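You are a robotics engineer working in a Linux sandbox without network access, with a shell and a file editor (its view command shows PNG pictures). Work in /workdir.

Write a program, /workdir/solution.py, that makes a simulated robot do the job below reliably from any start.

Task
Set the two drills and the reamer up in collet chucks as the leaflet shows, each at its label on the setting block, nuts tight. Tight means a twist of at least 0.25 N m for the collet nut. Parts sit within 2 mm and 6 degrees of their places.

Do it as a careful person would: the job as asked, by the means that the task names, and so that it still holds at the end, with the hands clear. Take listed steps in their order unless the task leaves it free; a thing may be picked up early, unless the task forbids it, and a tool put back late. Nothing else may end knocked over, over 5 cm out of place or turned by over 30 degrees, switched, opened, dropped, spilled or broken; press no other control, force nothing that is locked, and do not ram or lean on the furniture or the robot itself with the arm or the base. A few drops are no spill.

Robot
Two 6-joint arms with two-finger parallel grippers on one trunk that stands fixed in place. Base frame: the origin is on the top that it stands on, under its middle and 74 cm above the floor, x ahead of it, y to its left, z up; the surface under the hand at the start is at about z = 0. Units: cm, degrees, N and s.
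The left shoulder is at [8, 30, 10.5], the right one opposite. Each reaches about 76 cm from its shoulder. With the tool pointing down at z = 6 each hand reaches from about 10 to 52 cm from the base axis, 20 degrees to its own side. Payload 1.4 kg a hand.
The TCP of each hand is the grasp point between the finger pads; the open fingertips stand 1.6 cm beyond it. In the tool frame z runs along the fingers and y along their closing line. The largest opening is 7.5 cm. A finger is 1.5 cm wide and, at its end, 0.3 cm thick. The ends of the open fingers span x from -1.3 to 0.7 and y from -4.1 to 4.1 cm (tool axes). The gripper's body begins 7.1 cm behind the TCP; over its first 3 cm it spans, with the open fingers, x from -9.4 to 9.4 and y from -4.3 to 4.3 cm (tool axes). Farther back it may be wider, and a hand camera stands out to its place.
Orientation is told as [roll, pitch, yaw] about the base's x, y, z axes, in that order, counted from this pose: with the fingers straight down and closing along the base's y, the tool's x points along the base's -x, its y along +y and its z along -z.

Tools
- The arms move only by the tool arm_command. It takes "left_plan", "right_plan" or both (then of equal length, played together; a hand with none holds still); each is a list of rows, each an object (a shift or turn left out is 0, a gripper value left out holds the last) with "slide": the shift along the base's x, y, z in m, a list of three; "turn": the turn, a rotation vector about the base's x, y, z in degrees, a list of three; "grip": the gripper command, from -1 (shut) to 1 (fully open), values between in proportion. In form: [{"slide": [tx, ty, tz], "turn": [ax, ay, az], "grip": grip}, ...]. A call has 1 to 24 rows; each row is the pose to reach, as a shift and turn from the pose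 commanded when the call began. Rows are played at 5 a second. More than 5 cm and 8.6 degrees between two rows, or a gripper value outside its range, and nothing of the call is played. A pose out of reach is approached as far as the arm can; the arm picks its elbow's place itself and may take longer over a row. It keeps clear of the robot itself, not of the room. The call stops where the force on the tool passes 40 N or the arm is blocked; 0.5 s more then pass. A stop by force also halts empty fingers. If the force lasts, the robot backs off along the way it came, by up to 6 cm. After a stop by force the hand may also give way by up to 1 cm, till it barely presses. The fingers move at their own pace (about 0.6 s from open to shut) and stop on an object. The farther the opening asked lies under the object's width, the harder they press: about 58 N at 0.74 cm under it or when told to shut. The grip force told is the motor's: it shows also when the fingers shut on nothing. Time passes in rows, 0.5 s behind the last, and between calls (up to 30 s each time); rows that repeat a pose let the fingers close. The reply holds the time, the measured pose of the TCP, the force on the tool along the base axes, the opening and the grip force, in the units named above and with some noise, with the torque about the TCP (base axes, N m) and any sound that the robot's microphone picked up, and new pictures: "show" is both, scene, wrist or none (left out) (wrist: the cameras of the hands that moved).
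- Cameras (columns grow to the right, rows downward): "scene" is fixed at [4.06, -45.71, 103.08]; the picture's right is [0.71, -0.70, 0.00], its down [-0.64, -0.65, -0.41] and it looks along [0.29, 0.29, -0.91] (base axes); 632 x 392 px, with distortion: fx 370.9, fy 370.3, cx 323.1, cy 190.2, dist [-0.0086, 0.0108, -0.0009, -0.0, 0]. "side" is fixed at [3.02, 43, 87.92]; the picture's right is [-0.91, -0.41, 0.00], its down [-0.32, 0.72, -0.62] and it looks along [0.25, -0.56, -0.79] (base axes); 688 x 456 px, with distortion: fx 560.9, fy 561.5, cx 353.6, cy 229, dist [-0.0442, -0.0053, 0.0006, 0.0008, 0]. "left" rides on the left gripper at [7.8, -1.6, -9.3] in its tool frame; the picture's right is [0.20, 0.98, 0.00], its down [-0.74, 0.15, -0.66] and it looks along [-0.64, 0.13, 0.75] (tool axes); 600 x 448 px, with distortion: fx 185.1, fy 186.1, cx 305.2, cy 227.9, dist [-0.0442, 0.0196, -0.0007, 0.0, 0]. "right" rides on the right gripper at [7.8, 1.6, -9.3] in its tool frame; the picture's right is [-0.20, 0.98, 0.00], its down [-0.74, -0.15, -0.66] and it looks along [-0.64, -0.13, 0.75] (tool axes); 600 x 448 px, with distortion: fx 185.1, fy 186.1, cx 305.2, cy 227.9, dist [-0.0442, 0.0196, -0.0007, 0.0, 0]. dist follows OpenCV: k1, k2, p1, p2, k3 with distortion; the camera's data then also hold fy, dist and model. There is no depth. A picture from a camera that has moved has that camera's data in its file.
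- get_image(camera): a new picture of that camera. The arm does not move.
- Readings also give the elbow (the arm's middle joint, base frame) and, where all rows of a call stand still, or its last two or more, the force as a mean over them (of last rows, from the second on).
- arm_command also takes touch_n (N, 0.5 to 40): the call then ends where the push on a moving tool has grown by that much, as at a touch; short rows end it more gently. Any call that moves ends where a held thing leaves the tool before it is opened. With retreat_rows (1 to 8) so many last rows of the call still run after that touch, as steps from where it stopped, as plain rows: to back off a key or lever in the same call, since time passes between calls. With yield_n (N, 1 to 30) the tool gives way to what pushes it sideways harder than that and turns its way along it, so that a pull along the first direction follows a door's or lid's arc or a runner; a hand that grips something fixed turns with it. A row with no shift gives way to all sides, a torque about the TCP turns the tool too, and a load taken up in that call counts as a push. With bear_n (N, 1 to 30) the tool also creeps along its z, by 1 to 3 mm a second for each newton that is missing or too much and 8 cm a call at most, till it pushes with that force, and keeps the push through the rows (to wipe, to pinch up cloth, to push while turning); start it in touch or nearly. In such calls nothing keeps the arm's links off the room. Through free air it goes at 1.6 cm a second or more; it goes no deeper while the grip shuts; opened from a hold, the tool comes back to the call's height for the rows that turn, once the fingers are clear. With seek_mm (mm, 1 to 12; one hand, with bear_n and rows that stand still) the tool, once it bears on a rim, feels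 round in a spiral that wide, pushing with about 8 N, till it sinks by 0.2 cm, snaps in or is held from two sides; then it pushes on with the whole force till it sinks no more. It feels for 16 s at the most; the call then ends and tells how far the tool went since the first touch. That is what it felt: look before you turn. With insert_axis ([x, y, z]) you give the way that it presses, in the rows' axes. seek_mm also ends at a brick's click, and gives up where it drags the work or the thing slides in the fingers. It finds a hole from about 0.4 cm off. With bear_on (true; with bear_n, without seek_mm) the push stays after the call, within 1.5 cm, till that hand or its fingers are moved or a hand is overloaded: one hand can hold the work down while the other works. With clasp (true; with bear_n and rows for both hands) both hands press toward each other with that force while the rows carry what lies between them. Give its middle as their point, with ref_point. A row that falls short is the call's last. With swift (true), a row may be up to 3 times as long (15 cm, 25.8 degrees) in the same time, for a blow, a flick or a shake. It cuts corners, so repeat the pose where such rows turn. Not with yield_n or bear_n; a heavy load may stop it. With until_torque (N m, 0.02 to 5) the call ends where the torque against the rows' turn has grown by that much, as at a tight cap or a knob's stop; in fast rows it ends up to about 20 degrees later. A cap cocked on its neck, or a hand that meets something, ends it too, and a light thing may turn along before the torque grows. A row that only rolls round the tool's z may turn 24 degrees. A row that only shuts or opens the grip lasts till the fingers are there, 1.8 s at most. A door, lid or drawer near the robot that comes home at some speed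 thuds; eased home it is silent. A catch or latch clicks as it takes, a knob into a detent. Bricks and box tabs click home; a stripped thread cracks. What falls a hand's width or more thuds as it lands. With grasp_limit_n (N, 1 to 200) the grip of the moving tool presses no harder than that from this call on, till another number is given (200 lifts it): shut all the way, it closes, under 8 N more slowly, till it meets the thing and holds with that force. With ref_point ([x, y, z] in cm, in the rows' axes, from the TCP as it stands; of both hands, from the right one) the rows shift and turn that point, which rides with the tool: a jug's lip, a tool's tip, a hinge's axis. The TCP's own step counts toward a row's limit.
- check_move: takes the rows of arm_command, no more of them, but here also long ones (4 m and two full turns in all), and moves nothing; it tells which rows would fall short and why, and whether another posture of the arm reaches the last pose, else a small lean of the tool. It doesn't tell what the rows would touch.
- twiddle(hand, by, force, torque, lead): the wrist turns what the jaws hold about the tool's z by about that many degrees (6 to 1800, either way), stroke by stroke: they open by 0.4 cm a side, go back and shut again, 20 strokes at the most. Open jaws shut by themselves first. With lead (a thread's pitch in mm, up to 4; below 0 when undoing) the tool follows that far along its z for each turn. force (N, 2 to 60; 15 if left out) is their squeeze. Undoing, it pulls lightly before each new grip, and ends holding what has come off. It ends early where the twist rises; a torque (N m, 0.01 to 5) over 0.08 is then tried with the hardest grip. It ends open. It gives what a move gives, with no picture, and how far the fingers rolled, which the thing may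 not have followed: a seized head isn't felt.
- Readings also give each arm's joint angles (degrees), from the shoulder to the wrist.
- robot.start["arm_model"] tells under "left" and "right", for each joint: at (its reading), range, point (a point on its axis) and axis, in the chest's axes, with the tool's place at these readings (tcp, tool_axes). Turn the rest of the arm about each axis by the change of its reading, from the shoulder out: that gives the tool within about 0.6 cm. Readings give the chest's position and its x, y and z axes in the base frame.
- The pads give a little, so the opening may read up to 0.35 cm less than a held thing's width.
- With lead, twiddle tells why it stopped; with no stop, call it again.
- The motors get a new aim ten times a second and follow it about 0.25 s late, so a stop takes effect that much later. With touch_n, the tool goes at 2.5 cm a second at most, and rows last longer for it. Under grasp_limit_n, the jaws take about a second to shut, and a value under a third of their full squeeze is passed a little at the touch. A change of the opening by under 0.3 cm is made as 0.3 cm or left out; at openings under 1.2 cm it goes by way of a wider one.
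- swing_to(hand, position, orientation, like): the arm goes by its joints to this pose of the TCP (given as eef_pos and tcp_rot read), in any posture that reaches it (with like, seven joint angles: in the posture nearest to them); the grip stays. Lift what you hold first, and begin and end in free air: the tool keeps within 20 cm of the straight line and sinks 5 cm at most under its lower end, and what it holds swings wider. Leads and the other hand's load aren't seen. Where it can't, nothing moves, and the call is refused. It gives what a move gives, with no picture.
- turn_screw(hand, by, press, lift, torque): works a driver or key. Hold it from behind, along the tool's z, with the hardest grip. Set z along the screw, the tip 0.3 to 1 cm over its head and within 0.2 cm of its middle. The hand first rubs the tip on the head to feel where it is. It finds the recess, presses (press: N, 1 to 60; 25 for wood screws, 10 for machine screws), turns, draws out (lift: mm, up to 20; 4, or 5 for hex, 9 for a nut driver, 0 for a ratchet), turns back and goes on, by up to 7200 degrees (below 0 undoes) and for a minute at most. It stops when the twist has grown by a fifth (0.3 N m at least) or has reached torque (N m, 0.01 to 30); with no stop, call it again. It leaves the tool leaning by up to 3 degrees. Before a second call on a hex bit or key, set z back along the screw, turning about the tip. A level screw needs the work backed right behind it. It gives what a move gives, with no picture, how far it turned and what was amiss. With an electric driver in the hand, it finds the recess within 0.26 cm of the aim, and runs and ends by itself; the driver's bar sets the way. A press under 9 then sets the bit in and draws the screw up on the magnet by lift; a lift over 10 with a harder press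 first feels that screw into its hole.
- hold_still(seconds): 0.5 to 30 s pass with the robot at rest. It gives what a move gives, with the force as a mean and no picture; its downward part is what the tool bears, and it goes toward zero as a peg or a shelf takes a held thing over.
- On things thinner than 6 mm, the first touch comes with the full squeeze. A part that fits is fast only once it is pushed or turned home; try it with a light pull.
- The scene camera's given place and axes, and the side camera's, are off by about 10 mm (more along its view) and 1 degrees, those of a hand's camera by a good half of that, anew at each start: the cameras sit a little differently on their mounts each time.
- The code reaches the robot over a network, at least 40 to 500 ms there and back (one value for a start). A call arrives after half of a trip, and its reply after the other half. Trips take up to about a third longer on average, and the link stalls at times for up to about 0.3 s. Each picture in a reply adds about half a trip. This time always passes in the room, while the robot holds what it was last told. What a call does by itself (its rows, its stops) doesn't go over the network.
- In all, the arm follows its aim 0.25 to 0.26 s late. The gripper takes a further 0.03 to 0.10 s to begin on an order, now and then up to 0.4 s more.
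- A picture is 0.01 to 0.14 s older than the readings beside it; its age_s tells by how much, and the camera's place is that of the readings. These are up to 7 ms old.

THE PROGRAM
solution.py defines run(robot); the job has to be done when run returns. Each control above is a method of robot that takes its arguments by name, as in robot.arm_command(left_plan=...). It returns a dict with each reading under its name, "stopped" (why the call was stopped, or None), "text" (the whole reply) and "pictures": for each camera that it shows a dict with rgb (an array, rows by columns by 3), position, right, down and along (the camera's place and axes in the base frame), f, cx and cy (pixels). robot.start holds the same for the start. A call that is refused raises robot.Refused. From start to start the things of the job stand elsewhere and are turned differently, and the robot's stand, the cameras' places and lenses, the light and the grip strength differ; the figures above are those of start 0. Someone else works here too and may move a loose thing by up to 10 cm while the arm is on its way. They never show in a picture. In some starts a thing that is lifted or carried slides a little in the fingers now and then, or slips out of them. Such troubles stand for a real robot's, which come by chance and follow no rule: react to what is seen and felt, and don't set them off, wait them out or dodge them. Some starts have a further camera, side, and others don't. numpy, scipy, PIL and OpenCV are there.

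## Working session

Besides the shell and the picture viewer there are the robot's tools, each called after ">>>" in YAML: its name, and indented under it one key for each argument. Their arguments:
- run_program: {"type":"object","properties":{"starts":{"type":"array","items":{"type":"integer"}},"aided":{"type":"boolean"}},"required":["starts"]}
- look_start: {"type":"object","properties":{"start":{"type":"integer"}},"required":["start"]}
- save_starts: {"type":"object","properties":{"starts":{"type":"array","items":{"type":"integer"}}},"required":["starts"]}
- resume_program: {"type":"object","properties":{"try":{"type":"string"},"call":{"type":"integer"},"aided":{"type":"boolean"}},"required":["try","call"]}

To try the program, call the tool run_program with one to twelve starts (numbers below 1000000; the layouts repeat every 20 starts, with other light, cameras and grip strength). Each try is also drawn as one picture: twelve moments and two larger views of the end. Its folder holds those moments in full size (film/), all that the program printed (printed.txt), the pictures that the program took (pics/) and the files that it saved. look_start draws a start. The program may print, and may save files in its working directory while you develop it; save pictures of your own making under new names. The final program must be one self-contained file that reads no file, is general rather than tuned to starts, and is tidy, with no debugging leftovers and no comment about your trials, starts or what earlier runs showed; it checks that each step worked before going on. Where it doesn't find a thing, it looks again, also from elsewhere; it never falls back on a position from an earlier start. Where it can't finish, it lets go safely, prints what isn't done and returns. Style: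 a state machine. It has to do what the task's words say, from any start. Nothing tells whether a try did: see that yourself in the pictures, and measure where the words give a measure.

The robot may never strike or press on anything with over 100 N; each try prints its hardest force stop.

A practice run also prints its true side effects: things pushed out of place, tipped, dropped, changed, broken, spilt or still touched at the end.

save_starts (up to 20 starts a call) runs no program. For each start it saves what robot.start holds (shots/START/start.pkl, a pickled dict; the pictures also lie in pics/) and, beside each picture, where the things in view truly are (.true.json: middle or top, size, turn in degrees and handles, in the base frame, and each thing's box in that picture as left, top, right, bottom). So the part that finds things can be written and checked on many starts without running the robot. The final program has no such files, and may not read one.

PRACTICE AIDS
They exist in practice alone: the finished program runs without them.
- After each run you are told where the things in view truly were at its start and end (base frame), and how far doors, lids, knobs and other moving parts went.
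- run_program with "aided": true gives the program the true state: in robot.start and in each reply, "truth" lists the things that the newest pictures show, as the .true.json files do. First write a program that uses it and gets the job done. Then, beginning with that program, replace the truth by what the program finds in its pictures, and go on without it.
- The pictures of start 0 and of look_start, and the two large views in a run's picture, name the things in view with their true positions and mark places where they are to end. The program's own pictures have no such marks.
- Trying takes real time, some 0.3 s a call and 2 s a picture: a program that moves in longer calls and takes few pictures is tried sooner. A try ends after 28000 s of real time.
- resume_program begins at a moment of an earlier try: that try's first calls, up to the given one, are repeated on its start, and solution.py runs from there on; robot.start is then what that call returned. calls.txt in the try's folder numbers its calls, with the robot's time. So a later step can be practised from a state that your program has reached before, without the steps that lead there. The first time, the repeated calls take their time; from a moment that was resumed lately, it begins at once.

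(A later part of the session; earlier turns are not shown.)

```bash
cd /workdir; cat src/45_search.py src/75_scout.py
```

```text
# ---------------------------------------------------------------- searching pictures for things

@dataclass
class Rest:
    """A way of lying on the bench, and a spot on the thing that gives it away."""
    pose: Pose
    yaws: range
    anchor: np.ndarray
    tint: int
    spot: float
    most: int


ON_SIDE = about(X, 90)
RESTS = {BLOCK: [Rest(Pose(), range(0, 360, 4), vec(-3.02, -3.94, BLOCK_TOP), BLUE, 0.35, 30)],
         CHUCK_STAND: [Rest(Pose(), range(0, 180, 9), vec(0, 0, 4.6), LIGHT, 2.8, 500)],
         TOOL_STAND: [Rest(Pose(), range(0, 360, 12), vec(0, 0, 2.5), LIGHT, 4.0, 400)],
         LEAFLET: [Rest(Pose(), range(-150, -20, 6), vec(0, -8.2, 3), LIGHT, 1.0, 900)],
         NUT: [Rest(Pose(), range(1), vec(0, 0, 2.4), DARK, 1.4, 1000),
               Rest(Pose(2.03 * Z, ON_SIDE), range(0, 360, 30), vec(0, 0, 1.2), DARK, 0.9, 300),
               Rest(Pose(NUT_HEIGHT * Z, about(X, 180)), range(1), vec(0, 0, 0), DARK, 1.7, 300)],
         CHUCK: [Rest(Pose(0.3 * Z), range(0, 180, 60), vec(0, 0, 5), DARK, 1.9, 500),
                 Rest(Pose(2.3 * Z, ON_SIDE), range(0, 360, 24), vec(0, 0, 4.8), DARK, 1.0, 400),
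                 Rest(Pose(0.85 * Z, about(X, 70)), range(0, 360, 24), vec(0, 0, 4.8), DARK, 1.0, 150),
                 Rest(Pose(9 * Z, about(X, 180)), range(0, 180, 60), vec(0, 0, 4), DARK, 1.7, 200)]}
RESTS.update({collet: [Rest(Pose(0.1 * Z), range(1), vec(0, 0, 3.5), colour, 0.8, 200),
                       Rest(Pose(0.87 * Z, about(X, 81.5)), range(0, 360, 20), vec(0, 0, 3.0), colour, 0.4, 60),
                       Rest(Pose(3.5 * Z, about(X, 180)), range(1), vec(0, 0, 2.9), colour, 1.0, 100)]
              for collet, colour in zip(COLLETS, COLOURS)})
RESTS.update({tool: [Rest(Pose(radius * Z, ON_SIDE), range(0, 180, 6), vec(0, 0, 5), tint, 0.15, 400),
                     Rest(Pose(), range(1), vec(0, 0, 5), tint, 0.15, 400)]
              for tool, radius, tint in zip(TOOLS, TOOL_RADII, (YELLOW, DARK, SOLID))})
BOXES = (BLOCK, CHUCK_STAND, TOOL_STAND)


def at_rest(shape, pose):
    """Whether a shape lies or stands on the bare bench."""
    return abs((pose @ shape.corners)[:, 2].min()) < 0.3 and any(
        abs(pose.axis[2] - rest.pose.axis[2]) < 0.03 for rest in RESTS[shape])


class Sight:
    """A picture prepared for searching: known things and the arms tell nothing, plain boxes are background."""

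    def __init__(self, cell, view, but=()):
        self.view, self.pose = view, view.camera.pose
        eye, ends = self.pose.p, view.ends()
        things = [thing for thing in cell.things if thing not in but]
        boxes = [thing for thing in things if thing.shape in BOXES]
        shares, masked = np.ones(len(ends)), cell.hidden(view.camera, ends, [*but, *boxes])
        for thing in things:
            for solid in thing.shape.solids if thing in boxes else ():
                shares = np.minimum(shares, solid.entry(thing.pose.local(eye), thing.pose.local(ends), 0))
            for solid in thing.shape.marks:
                masked |= solid.hides(thing.pose.local(eye), thing.pose.local(ends), 0.1)
        on_box = view.spread(shares < 1, 3)
        maps = view.tint_maps(on_box)
        told = np.repeat(1 - view.spread(masked, 5)[None], len(maps), 0)
        told[:, [0, -1]] = told[:, :, [0, -1]] = 0
        maps[CLEAR] += on_box * (-maps[DARK] - maps[CLEAR])
        told[[SOLID, SHINY, LIGHT]] *= 1 - on_box
        heights = view.spread((1 - shares) * eye[2], 3)
        told[CLEAR] *= cv2.morphologyEx(heights, cv2.MORPH_GRADIENT, np.ones((3, 3))) < 0.02
        heights = np.broadcast_to(np.minimum(heights / 10, 1), told.shape)
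        self.atlas = (np.stack([maps * told, told, heights], -1) * 127 + 127.5).astype(np.uint8)
        self.atlas = self.atlas.reshape(-1, *self.atlas.shape[2:])

    def shows(self, points):
        return self.view.frames(self.pose.local(points), -40)

    def pixels(self, places, offsets):
        points = self.pose.local(places).astype(np.float32)[:, None] + (offsets @ self.pose.R).astype(np.float32)
        return np.clip(self.view.pixels(points), 0, self.view.size - 1)

    def read(self, places, offsets, tints):
        """Agreement with the tints, and how much is told, at the offsets from each place."""
        uv = self.pixels(places, offsets)
        uv[..., 1] += tints * self.view.size[1]
        values = sample(self.atlas, uv) / np.float32(127) - 1
        sharpness = np.minimum(self.view.focal[0] / np.linalg.norm(places - self.pose.p, axis=1) / 6, 1)
        in_front = np.maximum(places[:, 2:] + offsets[:, 2], 0) > values[..., 2] * 10 - 0.7
        return values[..., :2] * (sharpness[:, None] * in_front)[..., None]


def likeness(sights, shape, R, places):
    """From -1 to 1: how well the colours of a shape, turned by R, fit the pictures at each of the places."""
    tints = shape.skin[:, 6]
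    shine = np.where(tints == SHINY, np.clip(2 * shape.skin[:, 3:6] @ R[2], 0, 1), 1)
    groups = np.c_[tints != CLEAR, tints == CLEAR, tints == RESTS[shape][0].tint] * shine[:, None]
    sums = np.zeros((len(places), 2, 3))
    for sight in sights:
        near = sight.shows(places + R @ shape.centre)
        if near.any():
            ways = (sight.pose.p - places[near]) @ R - shape.centre
            weight = shape.shown[(ways @ SIGHT_LINES.T).argmax(1)]
            values = sight.read(places[near], shape.skin[:, :3] @ R.T, tints) * weight[..., None]
            sums[near] += values.transpose(0, 2, 1) @ groups / (weight @ groups + 0.1)[:, None]
    body, around, telltale = (sums[:, 0] / (sums[:, 1] + 0.25)).T
    return body - 0.4 * np.maximum(body - around, 0) - 0.6 * np.maximum(body - telltale, 0)


def crispness(sight, shape, R, places):
    """How well the outline of a shape, turned by R, lies on a picture's edges at each of some places close together."""
    middle = places.mean(0)[None]
    eye = (sight.pose.p - middle[0]) @ R
    edges = shape.outline(eye)
    edges = edges[~np.any([solid.hides(eye, edges[:, :3], -0.07) for solid in shape.solids], 0)]
    offsets = edges[:, :3] @ R.T
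    along = (sight.pixels(middle, offsets + 0.1 * edges[:, 3:6] @ R.T) - sight.pixels(middle, offsets))[0]
    normals = along[:, ::-1] * (-1.8, 1.8) / (np.linalg.norm(along, axis=1, keepdims=True) + 1e-6)
    uv, image = sight.pixels(places, offsets), sight.view.blurred(1.2)
    step = contrast(sample(image, uv + normals) - sample(image, uv - normals), edges[:, 6:])
    told = sight.read(places, offsets, np.full(len(edges), CLEAR))[..., 1]
    return ((step / (step + 10) - 0.3) * told).sum(1) / (len(edges) + 1)


def agreement(sights, shape, R, places):
    edges = np.mean([crispness(sight, shape, R, places) for sight in sights], 0)
    return 2 * edges + likeness(sights, shape, R, places) / 2


def fluting(cell, view, tool):
    """Evidence that a tool's flutes are at the end where they are believed to be: the shank looks as the middle."""
    pose, camera = tool.pose, view.camera
    across = unit(cross(Z, pose.local(camera.pose.p))) * tool.shape.corners[:, 0].max()
    along, aside = np.meshgrid(np.linspace(0, TOOL_LENGTH, 106), np.linspace(-0.75, 0.75, 7))
    points = pose @ (np.outer(along, Z) + np.outer(aside, across))
    seen = (view.frames(camera.pose.local(points)) & ~cell.hidden(camera, points, [tool])).reshape(7, -1).all(0)
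    ends = np.flatnonzero((seen & seen[::-1])[10:31]) + 10
    if len(ends) < 8 or not seen[47:59].all():
        return 0.0
    strip = np.log(sample(view.image, view.pixels(camera.pose.local(points))).sum(-1) + 30).reshape(7, -1)
    grooves = np.diff(cv2.GaussianBlur(strip, (9, 1), 2), 2, axis=0)
    twists = strip - cv2.GaussianBlur(strip, (21, 1), 5)
    return sum(weight * np.log((np.abs(odd[:, -1 - ends]).mean() + 0.004) / (np.abs(odd[:, ends]).mean() + 0.004))
               for weight, odd in ((1, grooves - grooves[:, 47:59].mean(1, keepdims=True)), (0.5, twists)))


def patches(sights, places, radius, tint):
    """From -1 to 1: how well a level ring at each of the places shows one tint."""
    sums = np.zeros((len(places), 2))
    for sight in sights:
        near = sight.shows(places)
        if near.any():
            sums[near] += sight.read(places[near], ring(radius, 0, 8)[:, :3], np.full(8, tint)).mean(1)
    return sums[:, 0] / (sums[:, 1] + 0.25)


def polish(sights, shape, pose, turn):
    """Climb to the best place and heading nearby."""
    for scale in (0.6, 0.3, 0.15):
        shifts, best = grid((-1, 1), (-1, 1), 1) * scale, (-2, pose)
        for degrees in (0, -turn * scale, turn * scale) if turn else (0,):
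            turned = pose.turned(about(Z, degrees), pose @ shape.centre)
            scores = likeness(sights, shape, turned.R, turned.p + shifts)
            if scores.max() > best[0]:
                best = scores.max(), turned.shifted(shifts[scores.argmax()])
        score, pose = best
    return score, pose


def search(sights, shape, places, count=1):
    """The likeliest poses of a shape resting at any of the places on the bench, with their scores."""
    found = []
    for rest in RESTS[shape]:
        anchors = places + Z * (rest.pose @ rest.anchor)[2]
        scores = patches(sights, anchors, rest.spot, rest.tint)
        anchors, scores = anchors[scores > -0.5], scores[scores > -0.5]
        if not len(anchors):
            continue
        if shape.reach < 8:
            scores -= np.maximum(patches(sights, anchors, 4.5, rest.tint) + 0.3, 0)
        anchors = anchors[np.argsort(-scores)[:rest.most]]
        turns = [about(Z, yaw) @ rest.pose.R for yaw in rest.yaws]
        scores = np.array([likeness(sights, shape, R, anchors - R @ rest.anchor) for R in turns])
        best, scores = scores.argmax(0), scores.max(0)
        for _ in range(2 * count + 2):
            i = scores.argmax()
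            if scores[i] < 0.05:
                break
            pose = Pose(anchors[i] - turns[best[i]] @ rest.anchor, turns[best[i]])
            found.append(polish(sights, shape, pose, rest.yaws.step if len(turns) > 1 else 0))
            scores[np.linalg.norm(anchors - anchors[i], axis=1) < 0.3 * shape.reach + 0.8] = -1
    chosen = []
    for score, pose in sorted(found, key=lambda item: -item[0]):
        if all(norm((pose @ shape.centre - other @ shape.centre)[:2]) > 3.9 for _, other in chosen):
            chosen.append((score, pose))
    return chosen[:count]


# ---------------------------------------------------------------- finding things in the pictures

def within_reach(places):
    return places[np.min([np.linalg.norm(places - foot(side), axis=1) for side in SIDES.values()], 0) < 64]


def detail(image):
    """How much each pixel stands out from its surroundings."""
    return np.linalg.norm(image - cv2.GaussianBlur(image, (0, 0), 6), axis=2)


BENCH = within_reach(grid((2, 68), (-92, 70), 0.6))
WIDE_BENCH = grid((14, 74), (-68, 40), 1.2)
FIXTURES = {LEAFLET: 'leaflet', TOOL_STAND: 'tool stand', CHUCK_STAND: 'chuck stand'}


class Scout:
    """One search: the pictures taken for it, the places that hint at a part, and those looked at in vain."""

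    def __init__(self, chart, lost_at=None):
        self.chart, self.cell, self.lost_at = chart, chart.cell, lost_at
        self.views, self.overview, self.hints, self.refuted = [], None, [], []
        self.places = within_reach(grid((4, 64), (-86, 62), 2))
        self.coverage = np.zeros(len(self.places))
        self.looks = 0

    @property
    def lenience(self):
        """How far a rating may fall short; it grows as the search goes on."""
        return 0.015 * np.clip(self.looks + len(self.refuted) - 4, 0, 10)

    def handy(self, places):
        """Which places are worth searching; their ring widens with every look."""
        return self.chart.handy(places, 53 + 2 * self.looks) if self.chart.block else True

    def fresh(self, places):
        """Which of these have not been looked at in vain."""
        refuted = [apart(places, place) > 3 for place, margin in self.refuted if margin <= -self.lenience]
        return np.all([self.handy(places), *refuted], 0)

    def add(self, view):
        self.views = [*self.views[:9], *self.views[9:][-5:], self.chart.bearings(view)]
        told = Sight(self.cell, view).read(self.places + Z, np.zeros((1, 3)), np.array([RED]))[:, 0, 1]
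        self.coverage += told ** 3

    def uncovered(self, view):
        """The pixels of a picture that show neither an arm nor a known part."""
        others = [thing for thing in self.cell.things if thing not in self.chart.parts]
        return 1 - view.spread(self.cell.hidden(view.camera, view.ends(), others), 7)

    def compare(self, view):
        """Take hints from what has changed in the fixed camera's picture since the last search."""
        self.add(view)
        self.overview = view
        if not self.chart.overview:
            return
        earlier, free = self.chart.overview
        free = free * self.uncovered(view)
        change = np.log((view.blurred(0.9) + 8) / (earlier.blurred(0.9) + 8)) * free[..., None]
        self.review(view, np.linalg.norm(change, axis=2) > 0.3)
        change = np.minimum(detail(change), 1.5 * detail(np.log(view.blurred(0.9) + 8))) * free
        change = cv2.GaussianBlur(np.clip(change - 0.1, 0, 0.3), (0, 0), 3)
        spots = BENCH + np.outer(self.chart.ground(BENCH) + 1, Z)
        strength = sample(change, view.pixels(view.camera.pose.local(spots))) * self.handy(spots)
        while strength.max() > 0.012 and len(self.hints) < 5:
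            self.hints.append(spots[strength.argmax()])
            strength[apart(spots, self.hints[-1]) < 6] = 0

    def review(self, view, changed):
        """Forget a stand that has been moved, and what stood in it."""
        for stand in [thing for thing in self.chart.fixed.values() if thing.shape in (TOOL_STAND, CHUCK_STAND)]:
            points = view.camera.pose.local(stand.pose @ stand.shape.skin[:, :3])
            if sample(changed.astype(np.float32), view.pixels(points)).mean() > 0.25:
                for part in self.chart.loose:
                    if stand.shape.solids[-1].distance(stand.pose.local(part.pose.p)) < 0.5:
                        self.chart.forget(part)
                self.chart.forget(stand)
                self.lost_at = None

    def conclude(self):
        for view in self.cell.recall([self.overview]):
            self.chart.overview = view, self.uncovered(view)

    def sights(self, views):
        return [Sight(self.cell, view) for view in self.cell.recall(views)]

    def remeasure(self):
        for view in self.cell.recall(self.views):
            self.chart.bearings(view)

    def next_spot(self):
        """The part of the bench most worth a further look."""
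        self.looks += 1
        centre, reach = (self.lost_at, 12) if self.lost_at is not None else (vec(28, -10, 0), 40)
        want = np.exp(-1.5 * self.coverage - apart(self.places, centre) / reach)
        want *= (self.chart.ground(self.places) < 1) & self.handy(self.places)
        gaps = apart(self.places[:, None], self.places)
        best = (np.exp(-(gaps / 8) ** 2) @ want * np.sqrt(want)).argmax()
        self.coverage += 0.5 * np.exp(-(gaps[best] / 6) ** 2)
        return self.places[best]

    def find_fixtures(self):
        cell, fixed = self.cell, self.chart.fixed
        if BLOCK not in fixed:
            found = [(*best, view) for view in cell.recall(self.views)
                     for best in search([Sight(cell, view)], BLOCK, BENCH)]
            score, pose, view = max(found, key=lambda item: item[0], default=(0, None, None))
            if score < 0.45:
                return
            fixed[BLOCK] = cell.add('block', BLOCK, pose, spread_of((1.5, 1.5, 0.02), (0.02, 0.02, 3)))
            self.views.insert(0, self.views.pop(self.views.index(view)))
            self.remeasure()
        known = len(fixed)
        for shape, name in FIXTURES.items():
            for score, pose in search(self.sights(self.views), shape, WIDE_BENCH) if shape not in fixed else ():
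                if score > 0.5:
                    fixed[shape] = cell.add(name, shape, pose, spread_of((0.8, 0.8, 0.02), (0.02, 0.02, 3)))
                if score > 0.5 and shape is LEAFLET:
                    cell.add('wall', WALL, Pose(pose @ vec(0, 9.65, 0), fixed[BLOCK].pose.R), np.zeros(6))
        if len(fixed) > known:
            self.remeasure()

    def find_tools(self):
        """Tell the tools in their stand apart by their colours."""
        parts = [part for part in self.chart.missing if part.shape in TOOLS]
        holes = [hole.place for hole in self.chart.holes(TOOLS[0])
                 if all(norm(part.pose.p - hole.place) > 1 for part in self.chart.loose)]
        if parts and holes and self.lost_at is None:
            sights = self.sights(self.views)
            scores = np.array([likeness(sights, part.shape, np.eye(3), np.array(holes)) for part in parts])
            for i, j in zip(*linear_sum_assignment(-scores)):
                self.chart.admit(parts[i], Pose(holes[j]))

    def find_parts(self):
        """Enter the parts that plainly stand upright. Gives the likeliest place for another, or None."""
        self.find_tools()
        leads = [(0.3, hint) for hint in self.hints]
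        for kind in dict.fromkeys(part.kind for part in self.chart.missing):
            parts = [part for part in self.chart.missing if part.kind is kind]
            for score, pose in search(self.sights(self.views), kind.shape, BENCH[self.fresh(BENCH)], len(parts) + 2):
                if parts and score > kind.least and pose.axis[2] > 0.99 and self.lost_at is None \
                        and kind not in TOOL_KINDS:
                    self.chart.admit(parts.pop(), pose)
                elif parts and score > kind.least * np.clip(0.35 + 0.15 * (len(self.refuted) - self.looks), 0.25, 0.9):
                    leads.append((min(score / kind.least, 1.5), pose @ kind.shape.centre))
        if self.lost_at is not None:
            below = self.lost_at * (1, 1, 0)
            leads.append((0.7, below + Z * (self.chart.ground(below[None])[0] + 1)))
            leads = [(worth + 1.2 * any(apart(hint, place) < 5 for hint in self.hints) - apart(below, place) / 40, place)
                     for worth, place in leads]
        leads = [lead for lead in leads if self.chart.missing and self.fresh(lead[1])]
        return max(leads, key=lambda lead: lead[0])[1] if leads else None

    def resting(self, shape, place):
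        """For each way that a shape can be turned, the places near a spot where it would stay so."""
        ground = self.chart.ground(grid((-12, 12), (-12, 12), 0.25) + place).reshape(97, 97)
        props = cv2.dilate(ground, np.ones((5, 5)))
        shifts = grid((-3.6, 3.6), (-3.6, 3.6), 0.3)
        points = np.vstack([shape.corners, shape.cloud[::len(shape.cloud) // 80 + 1]]) - shape.centre
        turns = [about(Z, yaw) @ rest.pose.R for rest in RESTS[shape]
                 for yaw in range(0, rest.yaws.stop, max(rest.yaws.step // 2, 1))]
        for R in turns:
            yield R, place * (1, 1, 0) + shifts - Z * (points @ R[2]).min() - R @ shape.centre
        if not ground[16:-16, 16:-16].any():
            return
        ways = [way for way in sphere(1500) if 0 < way[2] < 0.9] if shape in TOOLS else sphere(300)
        for R in turns + [turning(Z, way) for way in ways]:
            cloud = points @ R.T
            cells = tuple(np.rint((shifts[:, None, :2] + cloud[:, :2] + 12) / 0.25).astype(int).T[::-1])
            heights, under = (ground[cells].T - cloud[:, 2]).max(1), props[cells].T
            touching = heights[:, None] + cloud[:, 2] - under < 0.12
            borne = (touching @ (cloud @ ring(1, 0, 8)[:, :3].T > -0.35)).all(1) & (touching * under).any(1)
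            if borne.any():
                yield R, place * (1, 1, 0) + shifts[borne] + np.outer(heights[borne], Z) - R @ shape.centre

    def guesses(self, sights, part, place):
        """The likeliest poses of a part near a place: at rest on something, propped up, or in a hole."""
        shape, found = part.shape, []
        options = [(np.eye(3), berth.place[None]) for berth in self.chart.berths(part.kind)
                   if apart(berth.place, place) < 5]
        for R, places in options + list(self.resting(shape, place)):
            scores = agreement(sights, shape, R, places)
            pose = Pose(places[scores.argmax()], R)
            found.append((scores.max() + 0.1 * at_rest(shape, pose), pose))
        chosen = []
        for _, pose in sorted(found, key=lambda item: -item[0]):
            alike = [other for other in chosen if abs(other.axis[2] - pose.axis[2]) < 0.2]
            if len(chosen) < 7 and len(alike) < 3 and all(angle(pose.axis, other.axis) > 14 for other in alike):
                chosen.append(pose)
        return chosen

    def fit(self, part, guess, views):
        self.chart.admit(part, guess)
        for view in self.cell.recall(views):
            self.cell.measure(view, part, 0.2)

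    def rating(self, part, guess, views, sights):
        """By how much a part, fitted to all the views from a guess, passes for being there."""
        with self.cell.kalman.supposing():
            self.fit(part, guess, views)
            fits = [fit for view in self.cell.recall(views) if (fit := self.cell.align(view, part)[0])]
            support = sum(fit.support * fit.length for fit in fits) / (sum(fit.length for fit in fits) + 40)
            rating = support + agreement(sights, part.shape, part.pose.R, part.pose.p[None])[0] / 2
        self.chart.forget(part)
        return rating + 0.08 * at_rest(part.shape, guess) - part.kind.sure

    def examine(self, place, views):
        """Which missing part the views show best near a place: its rating, the part and its rough pose."""
        sights = self.sights(views)
        parts = {part.kind: part for part in self.chart.missing}.values()
        guesses = [(part, pose @ spin) for part in parts
                   for pose in self.guesses(sights, part, place) for spin in part.spins]
        return max(((self.rating(*guess, views, sights), *guess) for guess in guesses), key=lambda item: item[0])

    def accept(self, part, guess, views):
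        self.fit(part, guess, views)
        for view in self.cell.recall(views):
            self.chart.read_flutes(view, part)
        self.hints = [hint for hint in self.hints if apart(hint, part.centre) > 6]
        self.chart.seated(part)
```

```bash
cd /workdir; cat src/70_chart.py src/50_cell.py
```

```text
# ---------------------------------------------------------------- keeping track of things

class Part(Thing):
    """A chuck, collet, tool or nut."""

    def __init__(self, kalman, kind):
        super().__init__(kalman, kind.name, kind.shape, Pose(), np.zeros(6))
        self.kind = kind
        self.hold = None       # how the fingers have it
        self.station = None    # the label at which it has been set in
        self.turned = 0.0      # how far a nut has been screwed on
        self.tight = False
        self.flutes = 0.0      # the evidence that a lying tool is believed the right way round

    @property
    def spins(self):
        """The turns about its axis that a picture from afar does not tell apart."""
        return [Pose(R=about(Z, spin)) for spin in range(0, 180 if self.shape is CHUCK else 1, 26)]


@dataclass
class Seat:
    """Where a part is to be set down: in the block, in a chuck, or for a while on the bench."""
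    placement: Pose
    entry: float = 0.5
    spins: tuple = tuple(range(0, 360, 15))
    carrier: Thing = None
    station: int = None
    settled: Pose = None    # on the bench: how the part ends when it is let go

    def pose(self, spin=0, lift=0.0):
        pose = self.carrier.pose @ self.placement if self.carrier else self.placement
        return Pose(pose.p + Z * lift, pose.R @ about(Z, spin))

    @property
    def place(self):
        return self.pose().p

    def misfit(self, part):
        """How far a part is beside the seat, how far above it, and how much it leans."""
        seat, pose = self.pose(), part.pose
        return apart(pose.p, seat.p), (pose.p - seat.p)[2], angle(pose.axis, seat.axis)

    def holds(self, part):
        aside, above, lean = self.misfit(part)
        return aside < 0.7 and abs(above) < (1.2 if part.shape in TOOLS else 0.4) and lean < 7


class Chart:
    """The block, the stands and the parts, as far as they have been found."""

    def __init__(self, cell):
        self.cell = cell
        self.fixed, self.overview = {}, None
        self.parts = [Part(cell.kalman, kind) for step in STEPS for kind in step]

    @property
    def block(self):
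        return self.fixed.get(BLOCK)

    @property
    def loose(self):
        return [part for part in self.parts if part.station is None and part in self.cell.things]

    @property
    def missing(self):
        return [part for part in self.parts if part not in self.cell.things]

    @property
    def slack_nuts(self):
        return [part for part in self.parts if part.kind is NUT_KIND and part.station is not None and not part.tight]

    def stack(self, station):
        """The parts set in at a label, from the chuck upward."""
        return [part for part in self.parts if part.station == station and station is not None]

    def seats(self, kind):
        """The empty seats that are ready for a part of this kind."""
        seats = []
        for station in range(3):
            stack = self.stack(station)
            if self.block and len(stack) < len(STEPS) and STEPS[len(stack)][station] is kind:
                socket = Pose(((station - 1) * SOCKET_PITCH, 0, BLOCK_TOP - SHANK))
                seats.append(Seat(Pose(Z * kind.seat), kind.entry, carrier=stack[0], station=station) if stack else
                             Seat(socket, kind.entry, (0, 180), self.block, station))
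        return sorted(seats, key=lambda seat: seat.place[1])

    def perches(self, kind):
        """Where a chuck can wait in an empty socket, turned so that its flange rests on the rails."""
        rise, spins = BLOCK.RAIL_TOP - BLOCK_TOP, tuple(spin for spin in Seat.spins if spin % 180)
        return [Seat(seat.placement.shifted(Z * rise), seat.entry - rise, spins, self.block)
                for seat in self.seats(kind) if kind is CHUCK_KIND]

    def berths(self, kind):
        """Every place where a part of this kind may stand in something."""
        return self.holes(kind.shape) + self.seats(kind) + self.perches(kind)

    def holes(self, shape):
        """Where a part of this shape may stand in a stand."""
        stand = self.fixed.get(CHUCK_STAND if shape is CHUCK else TOOL_STAND)
        holes = CHUCK_HOLES if shape is CHUCK else TOOL_HOLES if shape in TOOLS else COLLET_HOLES
        return [Seat(Pose(hole), carrier=stand) for hole in holes] if stand and shape is not NUT else []

    def ground(self, points):
        """The height of whatever stands on the bench at these points."""
        heights = np.zeros(len(points))
        for thing in self.cell.things:
            for solid in thing.shape.solids if thing.shape not in (LEAFLET, WALL) else ():
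                heights = np.maximum(heights, Solid(thing.pose @ solid.corners).tops(points * (1, 1, 0)))
        return heights

    def handy(self, places, radius):
        """Which places lie within a radius of the block and on this side of the wall."""
        walls = [thing.pose.local(places)[..., 1] < -1 for thing in self.cell.things if thing.shape is WALL]
        return np.all([apart(places, self.block.centre) < radius, *walls], 0)

    def admit(self, part, pose):
        """Enter a part at a found pose; an upright one stands in a hole or on the bench."""
        shape, upright = part.shape, pose.axis[2] > 0.99
        lean = vec(1, 1, 0) * (2 if shape is CHUCK or shape in TOOLS else 0.2)
        berth = min((berth for berth in self.berths(part.kind) if apart(berth.place, pose.p) < 1.6),
                    key=lambda berth: norm(berth.place - pose.p), default=None)
        if upright and berth:
            R = berth.carrier.pose.R.T @ pose.R
            part.put(Pose(berth.placement.p, R), doubt(shape, R, (0.12, 0.12, 0.03), lean, 12, Z), berth.carrier)
        elif upright and pose.p[2] < 0.5:
            part.put(Pose(pose.p * (1, 1, 0), pose.R), doubt(shape, pose.R, (0.5, 0.5, 0.03), lean, 12))
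        else:
            rise, tilt = (0.15 if shape is CHUCK else 0.06, 2) if at_rest(shape, pose) else (0.4, 8)
            part.put(pose, doubt(shape, pose.R, (0.5, 0.5, rise), (tilt, tilt, 8), 12))
        if part not in self.cell.things:
            self.cell.things.append(part)

    def settle(self, part, seat):
        """Enter a part as standing in a seat; a perched chuck keeps its spin."""
        placement = seat.placement
        if seat.station is None:
            R = seat.carrier.pose.R.T @ part.pose.R
            placement = Pose(placement.p, turning(R[:, 2], Z) @ R)
        part.put(placement, doubt(part.shape, placement.R, (0.08, 0.08, 0.03), 0.5, 2), seat.carrier)
        part.station = seat.station

    def seated(self, part):
        """Whether a part is found standing in one of its seats, as which it is then entered."""
        for seat in self.seats(part.kind) + self.perches(part.kind):
            if seat.holds(part):
                self.settle(part, seat)
                return True
        return False

    def forget(self, thing):
        if thing in self.cell.things:
            self.cell.things.remove(thing)
        if thing in self.parts:
            thing.put(thing.pose, np.zeros(6))
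            thing.station, thing.turned, thing.tight, thing.flutes = None, 0.0, False, 0.0
        else:
            del self.fixed[thing.shape]

    def bearings(self, view):
        """Correct the camera's place by the fingers and by the large things in its picture."""
        for arm in self.cell.arms:
            if view.camera is arm.camera:
                self.cell.measure(view, arm.hand, 0.55)
        for thing in sorted(self.fixed.values(), key=lambda thing: norm(thing.centre - view.camera.pose.p)):
            if thing.shape is not LEAFLET:
                self.cell.measure(view, thing, 0.55)
        view.posture = self.cell.posture
        return view

    def look(self, arm):
        return self.bearings(self.cell.picture(arm.name))

    def resemblance(self, view, part):
        """How well the colours in a picture agree with a part's believed place; a tool may mirror any colour."""
        score = likeness([Sight(self.cell, view, [part])], part.shape, part.pose.R, part.pose.p[None])[0]
        return max(score, 0) if part.shape in TOOLS else score

    def read_flutes(self, view, part):
        """Turn the belief about a lying tool round if the pictures so far show its flutes at the other end."""
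        if part.shape in TOOLS and part.pose.axis[2] < 0.95:
            part.flutes += fluting(self.cell, view, part)
            if part.flutes < 0:
                self.admit(part, part.pose @ Pose(Z * TOOL_LENGTH, about(X, 180)))
                part.flutes *= -1

    def recognise(self, view, part):
        """Whether a close picture shows a loose part at about its place, which it then corrects."""
        leeway = doubt(part.shape, part.pose.R, (0.8, 0.8, 0.05), (2, 2, 6), 8)
        fit = self.cell.track(view, part, leeway, 0.3, part.spins)
        if not fit or fit.support + self.resemblance(view, part) < part.kind.least + 0.1:
            return False
        self.read_flutes(view, part)
        return True


# ---------------------------------------------------------------- the robot in its cell

class Setback(Exception):
    """A step did not go as it should."""


def camera_pose(picture):
    axes = np.array([picture['right'], picture['down'], picture['along']], float).T
    left, _, right = np.linalg.svd(axes)
    return Pose(picture['position'], left @ right)


def link_balls(tool, places):
    """Centres of balls that cover an arm's links, from the shoulder to the gripper's body."""
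    stops = [*places[1:5], tool @ vec(-4.4, 0, -11)]
    return np.vstack([np.linspace(a, b, n, endpoint=False) for a, b, n in zip(stops, stops[1:], (7, 7, 2, 2))])


def near_rays(eye, points, centres, radius):
    """Which lines of sight pass within a radius of any of the centres."""
    sights, centres = points - eye, np.atleast_2d(centres) - eye
    lengths = (sights ** 2).sum(1)[:, None]
    dots = sights @ centres.T
    share = np.clip(dots / lengths, 0, 1)
    return ((centres ** 2).sum(1) - 2 * share * dots + share ** 2 * lengths < radius ** 2).any(1)


class Arm:
    """One arm: its readings, where its hand truly is, and its commands in true poses."""
    LINK_RADIUS = 4.6

    def __init__(self, cell, name):
        self.cell, self.name, self.side = cell, name, SIDES[name]
        self.linkage = Linkage(cell.kalman, self.side)
        self.hand = Thing(cell.kalman, 'hand', HandShape(self.side), Pose(), np.zeros(6), self.linkage)
        self.read(cell.robot.start)
        mount = self.reading.inverse @ camera_pose(cell.robot.start['pictures'][name])
        self.camera = Camera(cell.kalman, name, mount, spread_of((0.45, 0.45, 0.6), 0.45), self.linkage)
        self.aim, self.held = self.reading, None

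    @property
    def pose(self):
        return self.linkage.pose

    @property
    def other(self):
        return self.cell.left if self is self.cell.right else self.cell.right

    @property
    def width(self):
        return self.hand.shape.width

    @property
    def balls(self):
        return link_balls(self.pose, self.linkage.places)

    def hides(self, eye, points, own=False):
        """Which points the arm hides from another camera, or its hand from its own."""
        hidden = np.zeros(len(points), bool) if own else near_rays(eye, points, [*self.balls, self.camera.pose.p], 5.6)
        near = near_rays(eye, points, self.pose @ vec(-4, 0, -8), 15)
        if near.any():
            hidden[near] |= self.hand.shape.hides(self.pose.local(eye), self.pose.local(points[near]), 0.12 if own else 1)
        return hidden

    def read(self, reply):
        roll, pitch, yaw = reply[self.name + '_tcp_rot']
        self.reading = Pose(reply[self.name + '_eef_pos'], about(Z, yaw) @ about(Y, pitch) @ about(X, roll) @ DOWN)
        self.hand.shape.width = reply[self.name + '_width']
        self.force = np.array(reply.get(self.name + '_mean force', reply[self.name + '_contact_force']), float)
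        self.torque = np.array(reply[self.name + '_wrist_torque'], float)
        q = joints_for(self.side, self.reading)
        self.linkage.move_to(np.delete(reply[self.name + '_joint angles'], 2) if q is None else q)

    def play(self, postures, opening=None, gain=1.0, show='none', **options):
        """Run through joint postures, one a row, making up for this share of the arm's present lag."""
        aims = [chain(self.side, q)[0] for q in postures]
        while aims:
            base, rows = self.aim.toward(self.reading, gain), []
            count = int(max(np.divide(base.gap(aims[0]), (4.5, 8)))) + 1
            aims = [base.toward(aims[0], (i + 1) / count) for i in range(count)] + aims[1:]
            while aims and len(rows) < 24:
                self.aim = aims.pop(0)
                rows.append({'slide': ((self.aim.p - base.p) / 100).tolist(),
                             'turn': (rotation_vector(self.aim.R @ base.R.T) / DEG).tolist()})
                if opening is not None:
                    rows[-1]['grip'] = float(np.clip(opening / 3.75 - 1, -1, 1))
            reply = self.cell.take(self.cell.robot.arm_command(
                **{self.name + '_plan': rows}, show='none' if aims else show, **options))
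            if reply['stopped']:
                self.aim, aims = self.reading, []
        if self.held and not self.held.hold.fits(self.width):
            raise Setback(f'the {self.held.name} has slipped out of the fingers')
        return reply

    def postures(self, poses):
        postures = [self.linkage.joints_for(pose) for pose in poses]
        if min(map(slack, postures)) < min(slack(self.linkage.q), 0) - 1:
            raise Setback(f'the {self.name} arm cannot reach along its way')
        return postures

    def glide(self, goal, step=2.5, rests=2, **options):
        """Go straight to a pose."""
        distance, degrees = self.pose.gap(goal)
        count = int(max(distance / step, degrees / 6)) + 1
        poses = [self.pose.toward(goal, (i + 1) / count) for i in range(count)]
        return self.play(self.postures(poses + [goal] * rests), **options)

    def grip(self, opening, **options):
        return self.play([self.linkage.q] * 3, opening, **options)


class Cell:
    """The robot, the things around it, and all that is known about where they are."""

    def __init__(self, robot):
        self.robot, self.kalman, self.things = robot, Filter(), []
        self.arms = [Arm(self, name) for name in SIDES]
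        self.left, self.right = self.arms
        self.cameras = {arm.name: arm.camera for arm in self.arms}
        for name, picture in robot.start['pictures'].items():
            if name not in self.cameras:
                self.cameras[name] = Camera(self.kalman, name, camera_pose(picture), spread_of((0.9, 0.9, 1.3), 0.7))
        self.add('stand', ROBOT_STAND, Pose(), np.zeros(6))
        self.views = {}
        self.take(robot.start)

    def take(self, reply):
        for arm in self.arms:
            if arm.name + '_eef_pos' in reply:
                arm.read(reply)
        self.views = {name: View(self.cameras[name], picture, self.posture)
                      for name, picture in (reply.get('pictures') or {}).items()}
        return reply

    def picture(self, name):
        if name not in self.views:
            self.take(self.robot.get_image(camera=name))
        return self.views[name]

    @property
    def posture(self):
        return [(arm.linkage.q, arm.linkage.errors[18:].copy(), arm.width) for arm in self.arms]

    def recall(self, views):
        """Go through earlier pictures, each with the arms as they stood for it."""
        now = self.posture
        for view in [*views, None]:
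            for arm, (q, play, width) in zip(self.arms, view.posture if view else now):
                arm.linkage.move_to(q, play)
                arm.hand.shape.width = width
            if view:
                yield view

    def add(self, name, shape, pose, deviations):
        self.things.append(Thing(self.kalman, name, shape, pose, deviations))
        return self.things[-1]

    def hidden(self, camera, points, but=()):
        """Which points of the base frame the camera cannot see for hands, arms and things."""
        eye = camera.pose.p
        behind_arms = [arm.hides(eye, points, camera is arm.camera) for arm in self.arms if arm.hand not in but]
        return np.any([*behind_arms, self.behind_things(eye, points, but)], 0)

    def behind_things(self, eye, points, but=()):
        hidden = np.zeros(len(points), bool)
        for thing in self.things:
            if thing not in but:
                pose = thing.pose
                near = near_rays(eye, points, pose @ thing.shape.centre, thing.shape.reach)
                for solid in thing.shape.solids if near.any() else ():
                    hidden[near] |= solid.hides(pose.local(eye), pose.local(points[near]), -0.03)
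        return hidden

    def align(self, view, thing):
        """Lay a thing's outline over a picture. Gives the fit and the means to accept it."""
        camera = view.camera
        jacobian = np.linalg.solve(thing.pose.twists(), thing.jacobian() - camera.jacobian())
        spread = self.kalman.spread(jacobian)

        # To its own hand's camera the foot of a held tool looks like the rim of the hole under it.
        footless = thing.shape in TOOLS and any(arm.held is thing and arm.camera is camera for arm in self.arms)

        def hidden(pose, points):
            covered = self.hidden(camera, camera.pose @ pose @ points, [thing]) | footless * (points[:, 2] < 0.6)
            for solid in thing.shape.solids:
                covered |= solid.hides(pose.local(np.zeros(3)), points, -0.07)
            return covered

        fit = Aligner(view, thing.shape, camera.pose.inverse @ thing.pose, spread, hidden).run()
        return fit, lambda: self.kalman.absorb(jacobian, spread, fit)

    def measure(self, view, thing, least=0.5):
        """Improve the belief by a thing's look in a picture; None if it is not seen there."""
        fit, accept = self.align(view, thing)
        if fit is None or fit.support < least or fit.length < 25:
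            return None
        accept()
        return fit

    def track(self, view, thing, leeway, least, steps=(Pose(),)):
        """Measure a thing that may have made one of the steps and moved by about the leeway."""
        def allow(step):
            self.kalman.loosen(thing.slot, leeway)
            thing.change(step)

        def rating(step):
            with self.kalman.supposing():
                allow(step)
                return merit(self.align(view, thing)[0])

        ratings = [rating(step) for step in steps]
        if max(ratings) > max(merit(self.align(view, thing)[0]) + 0.08, least):
            allow(steps[np.argmax(ratings)])
        return self.measure(view, thing, least)
```

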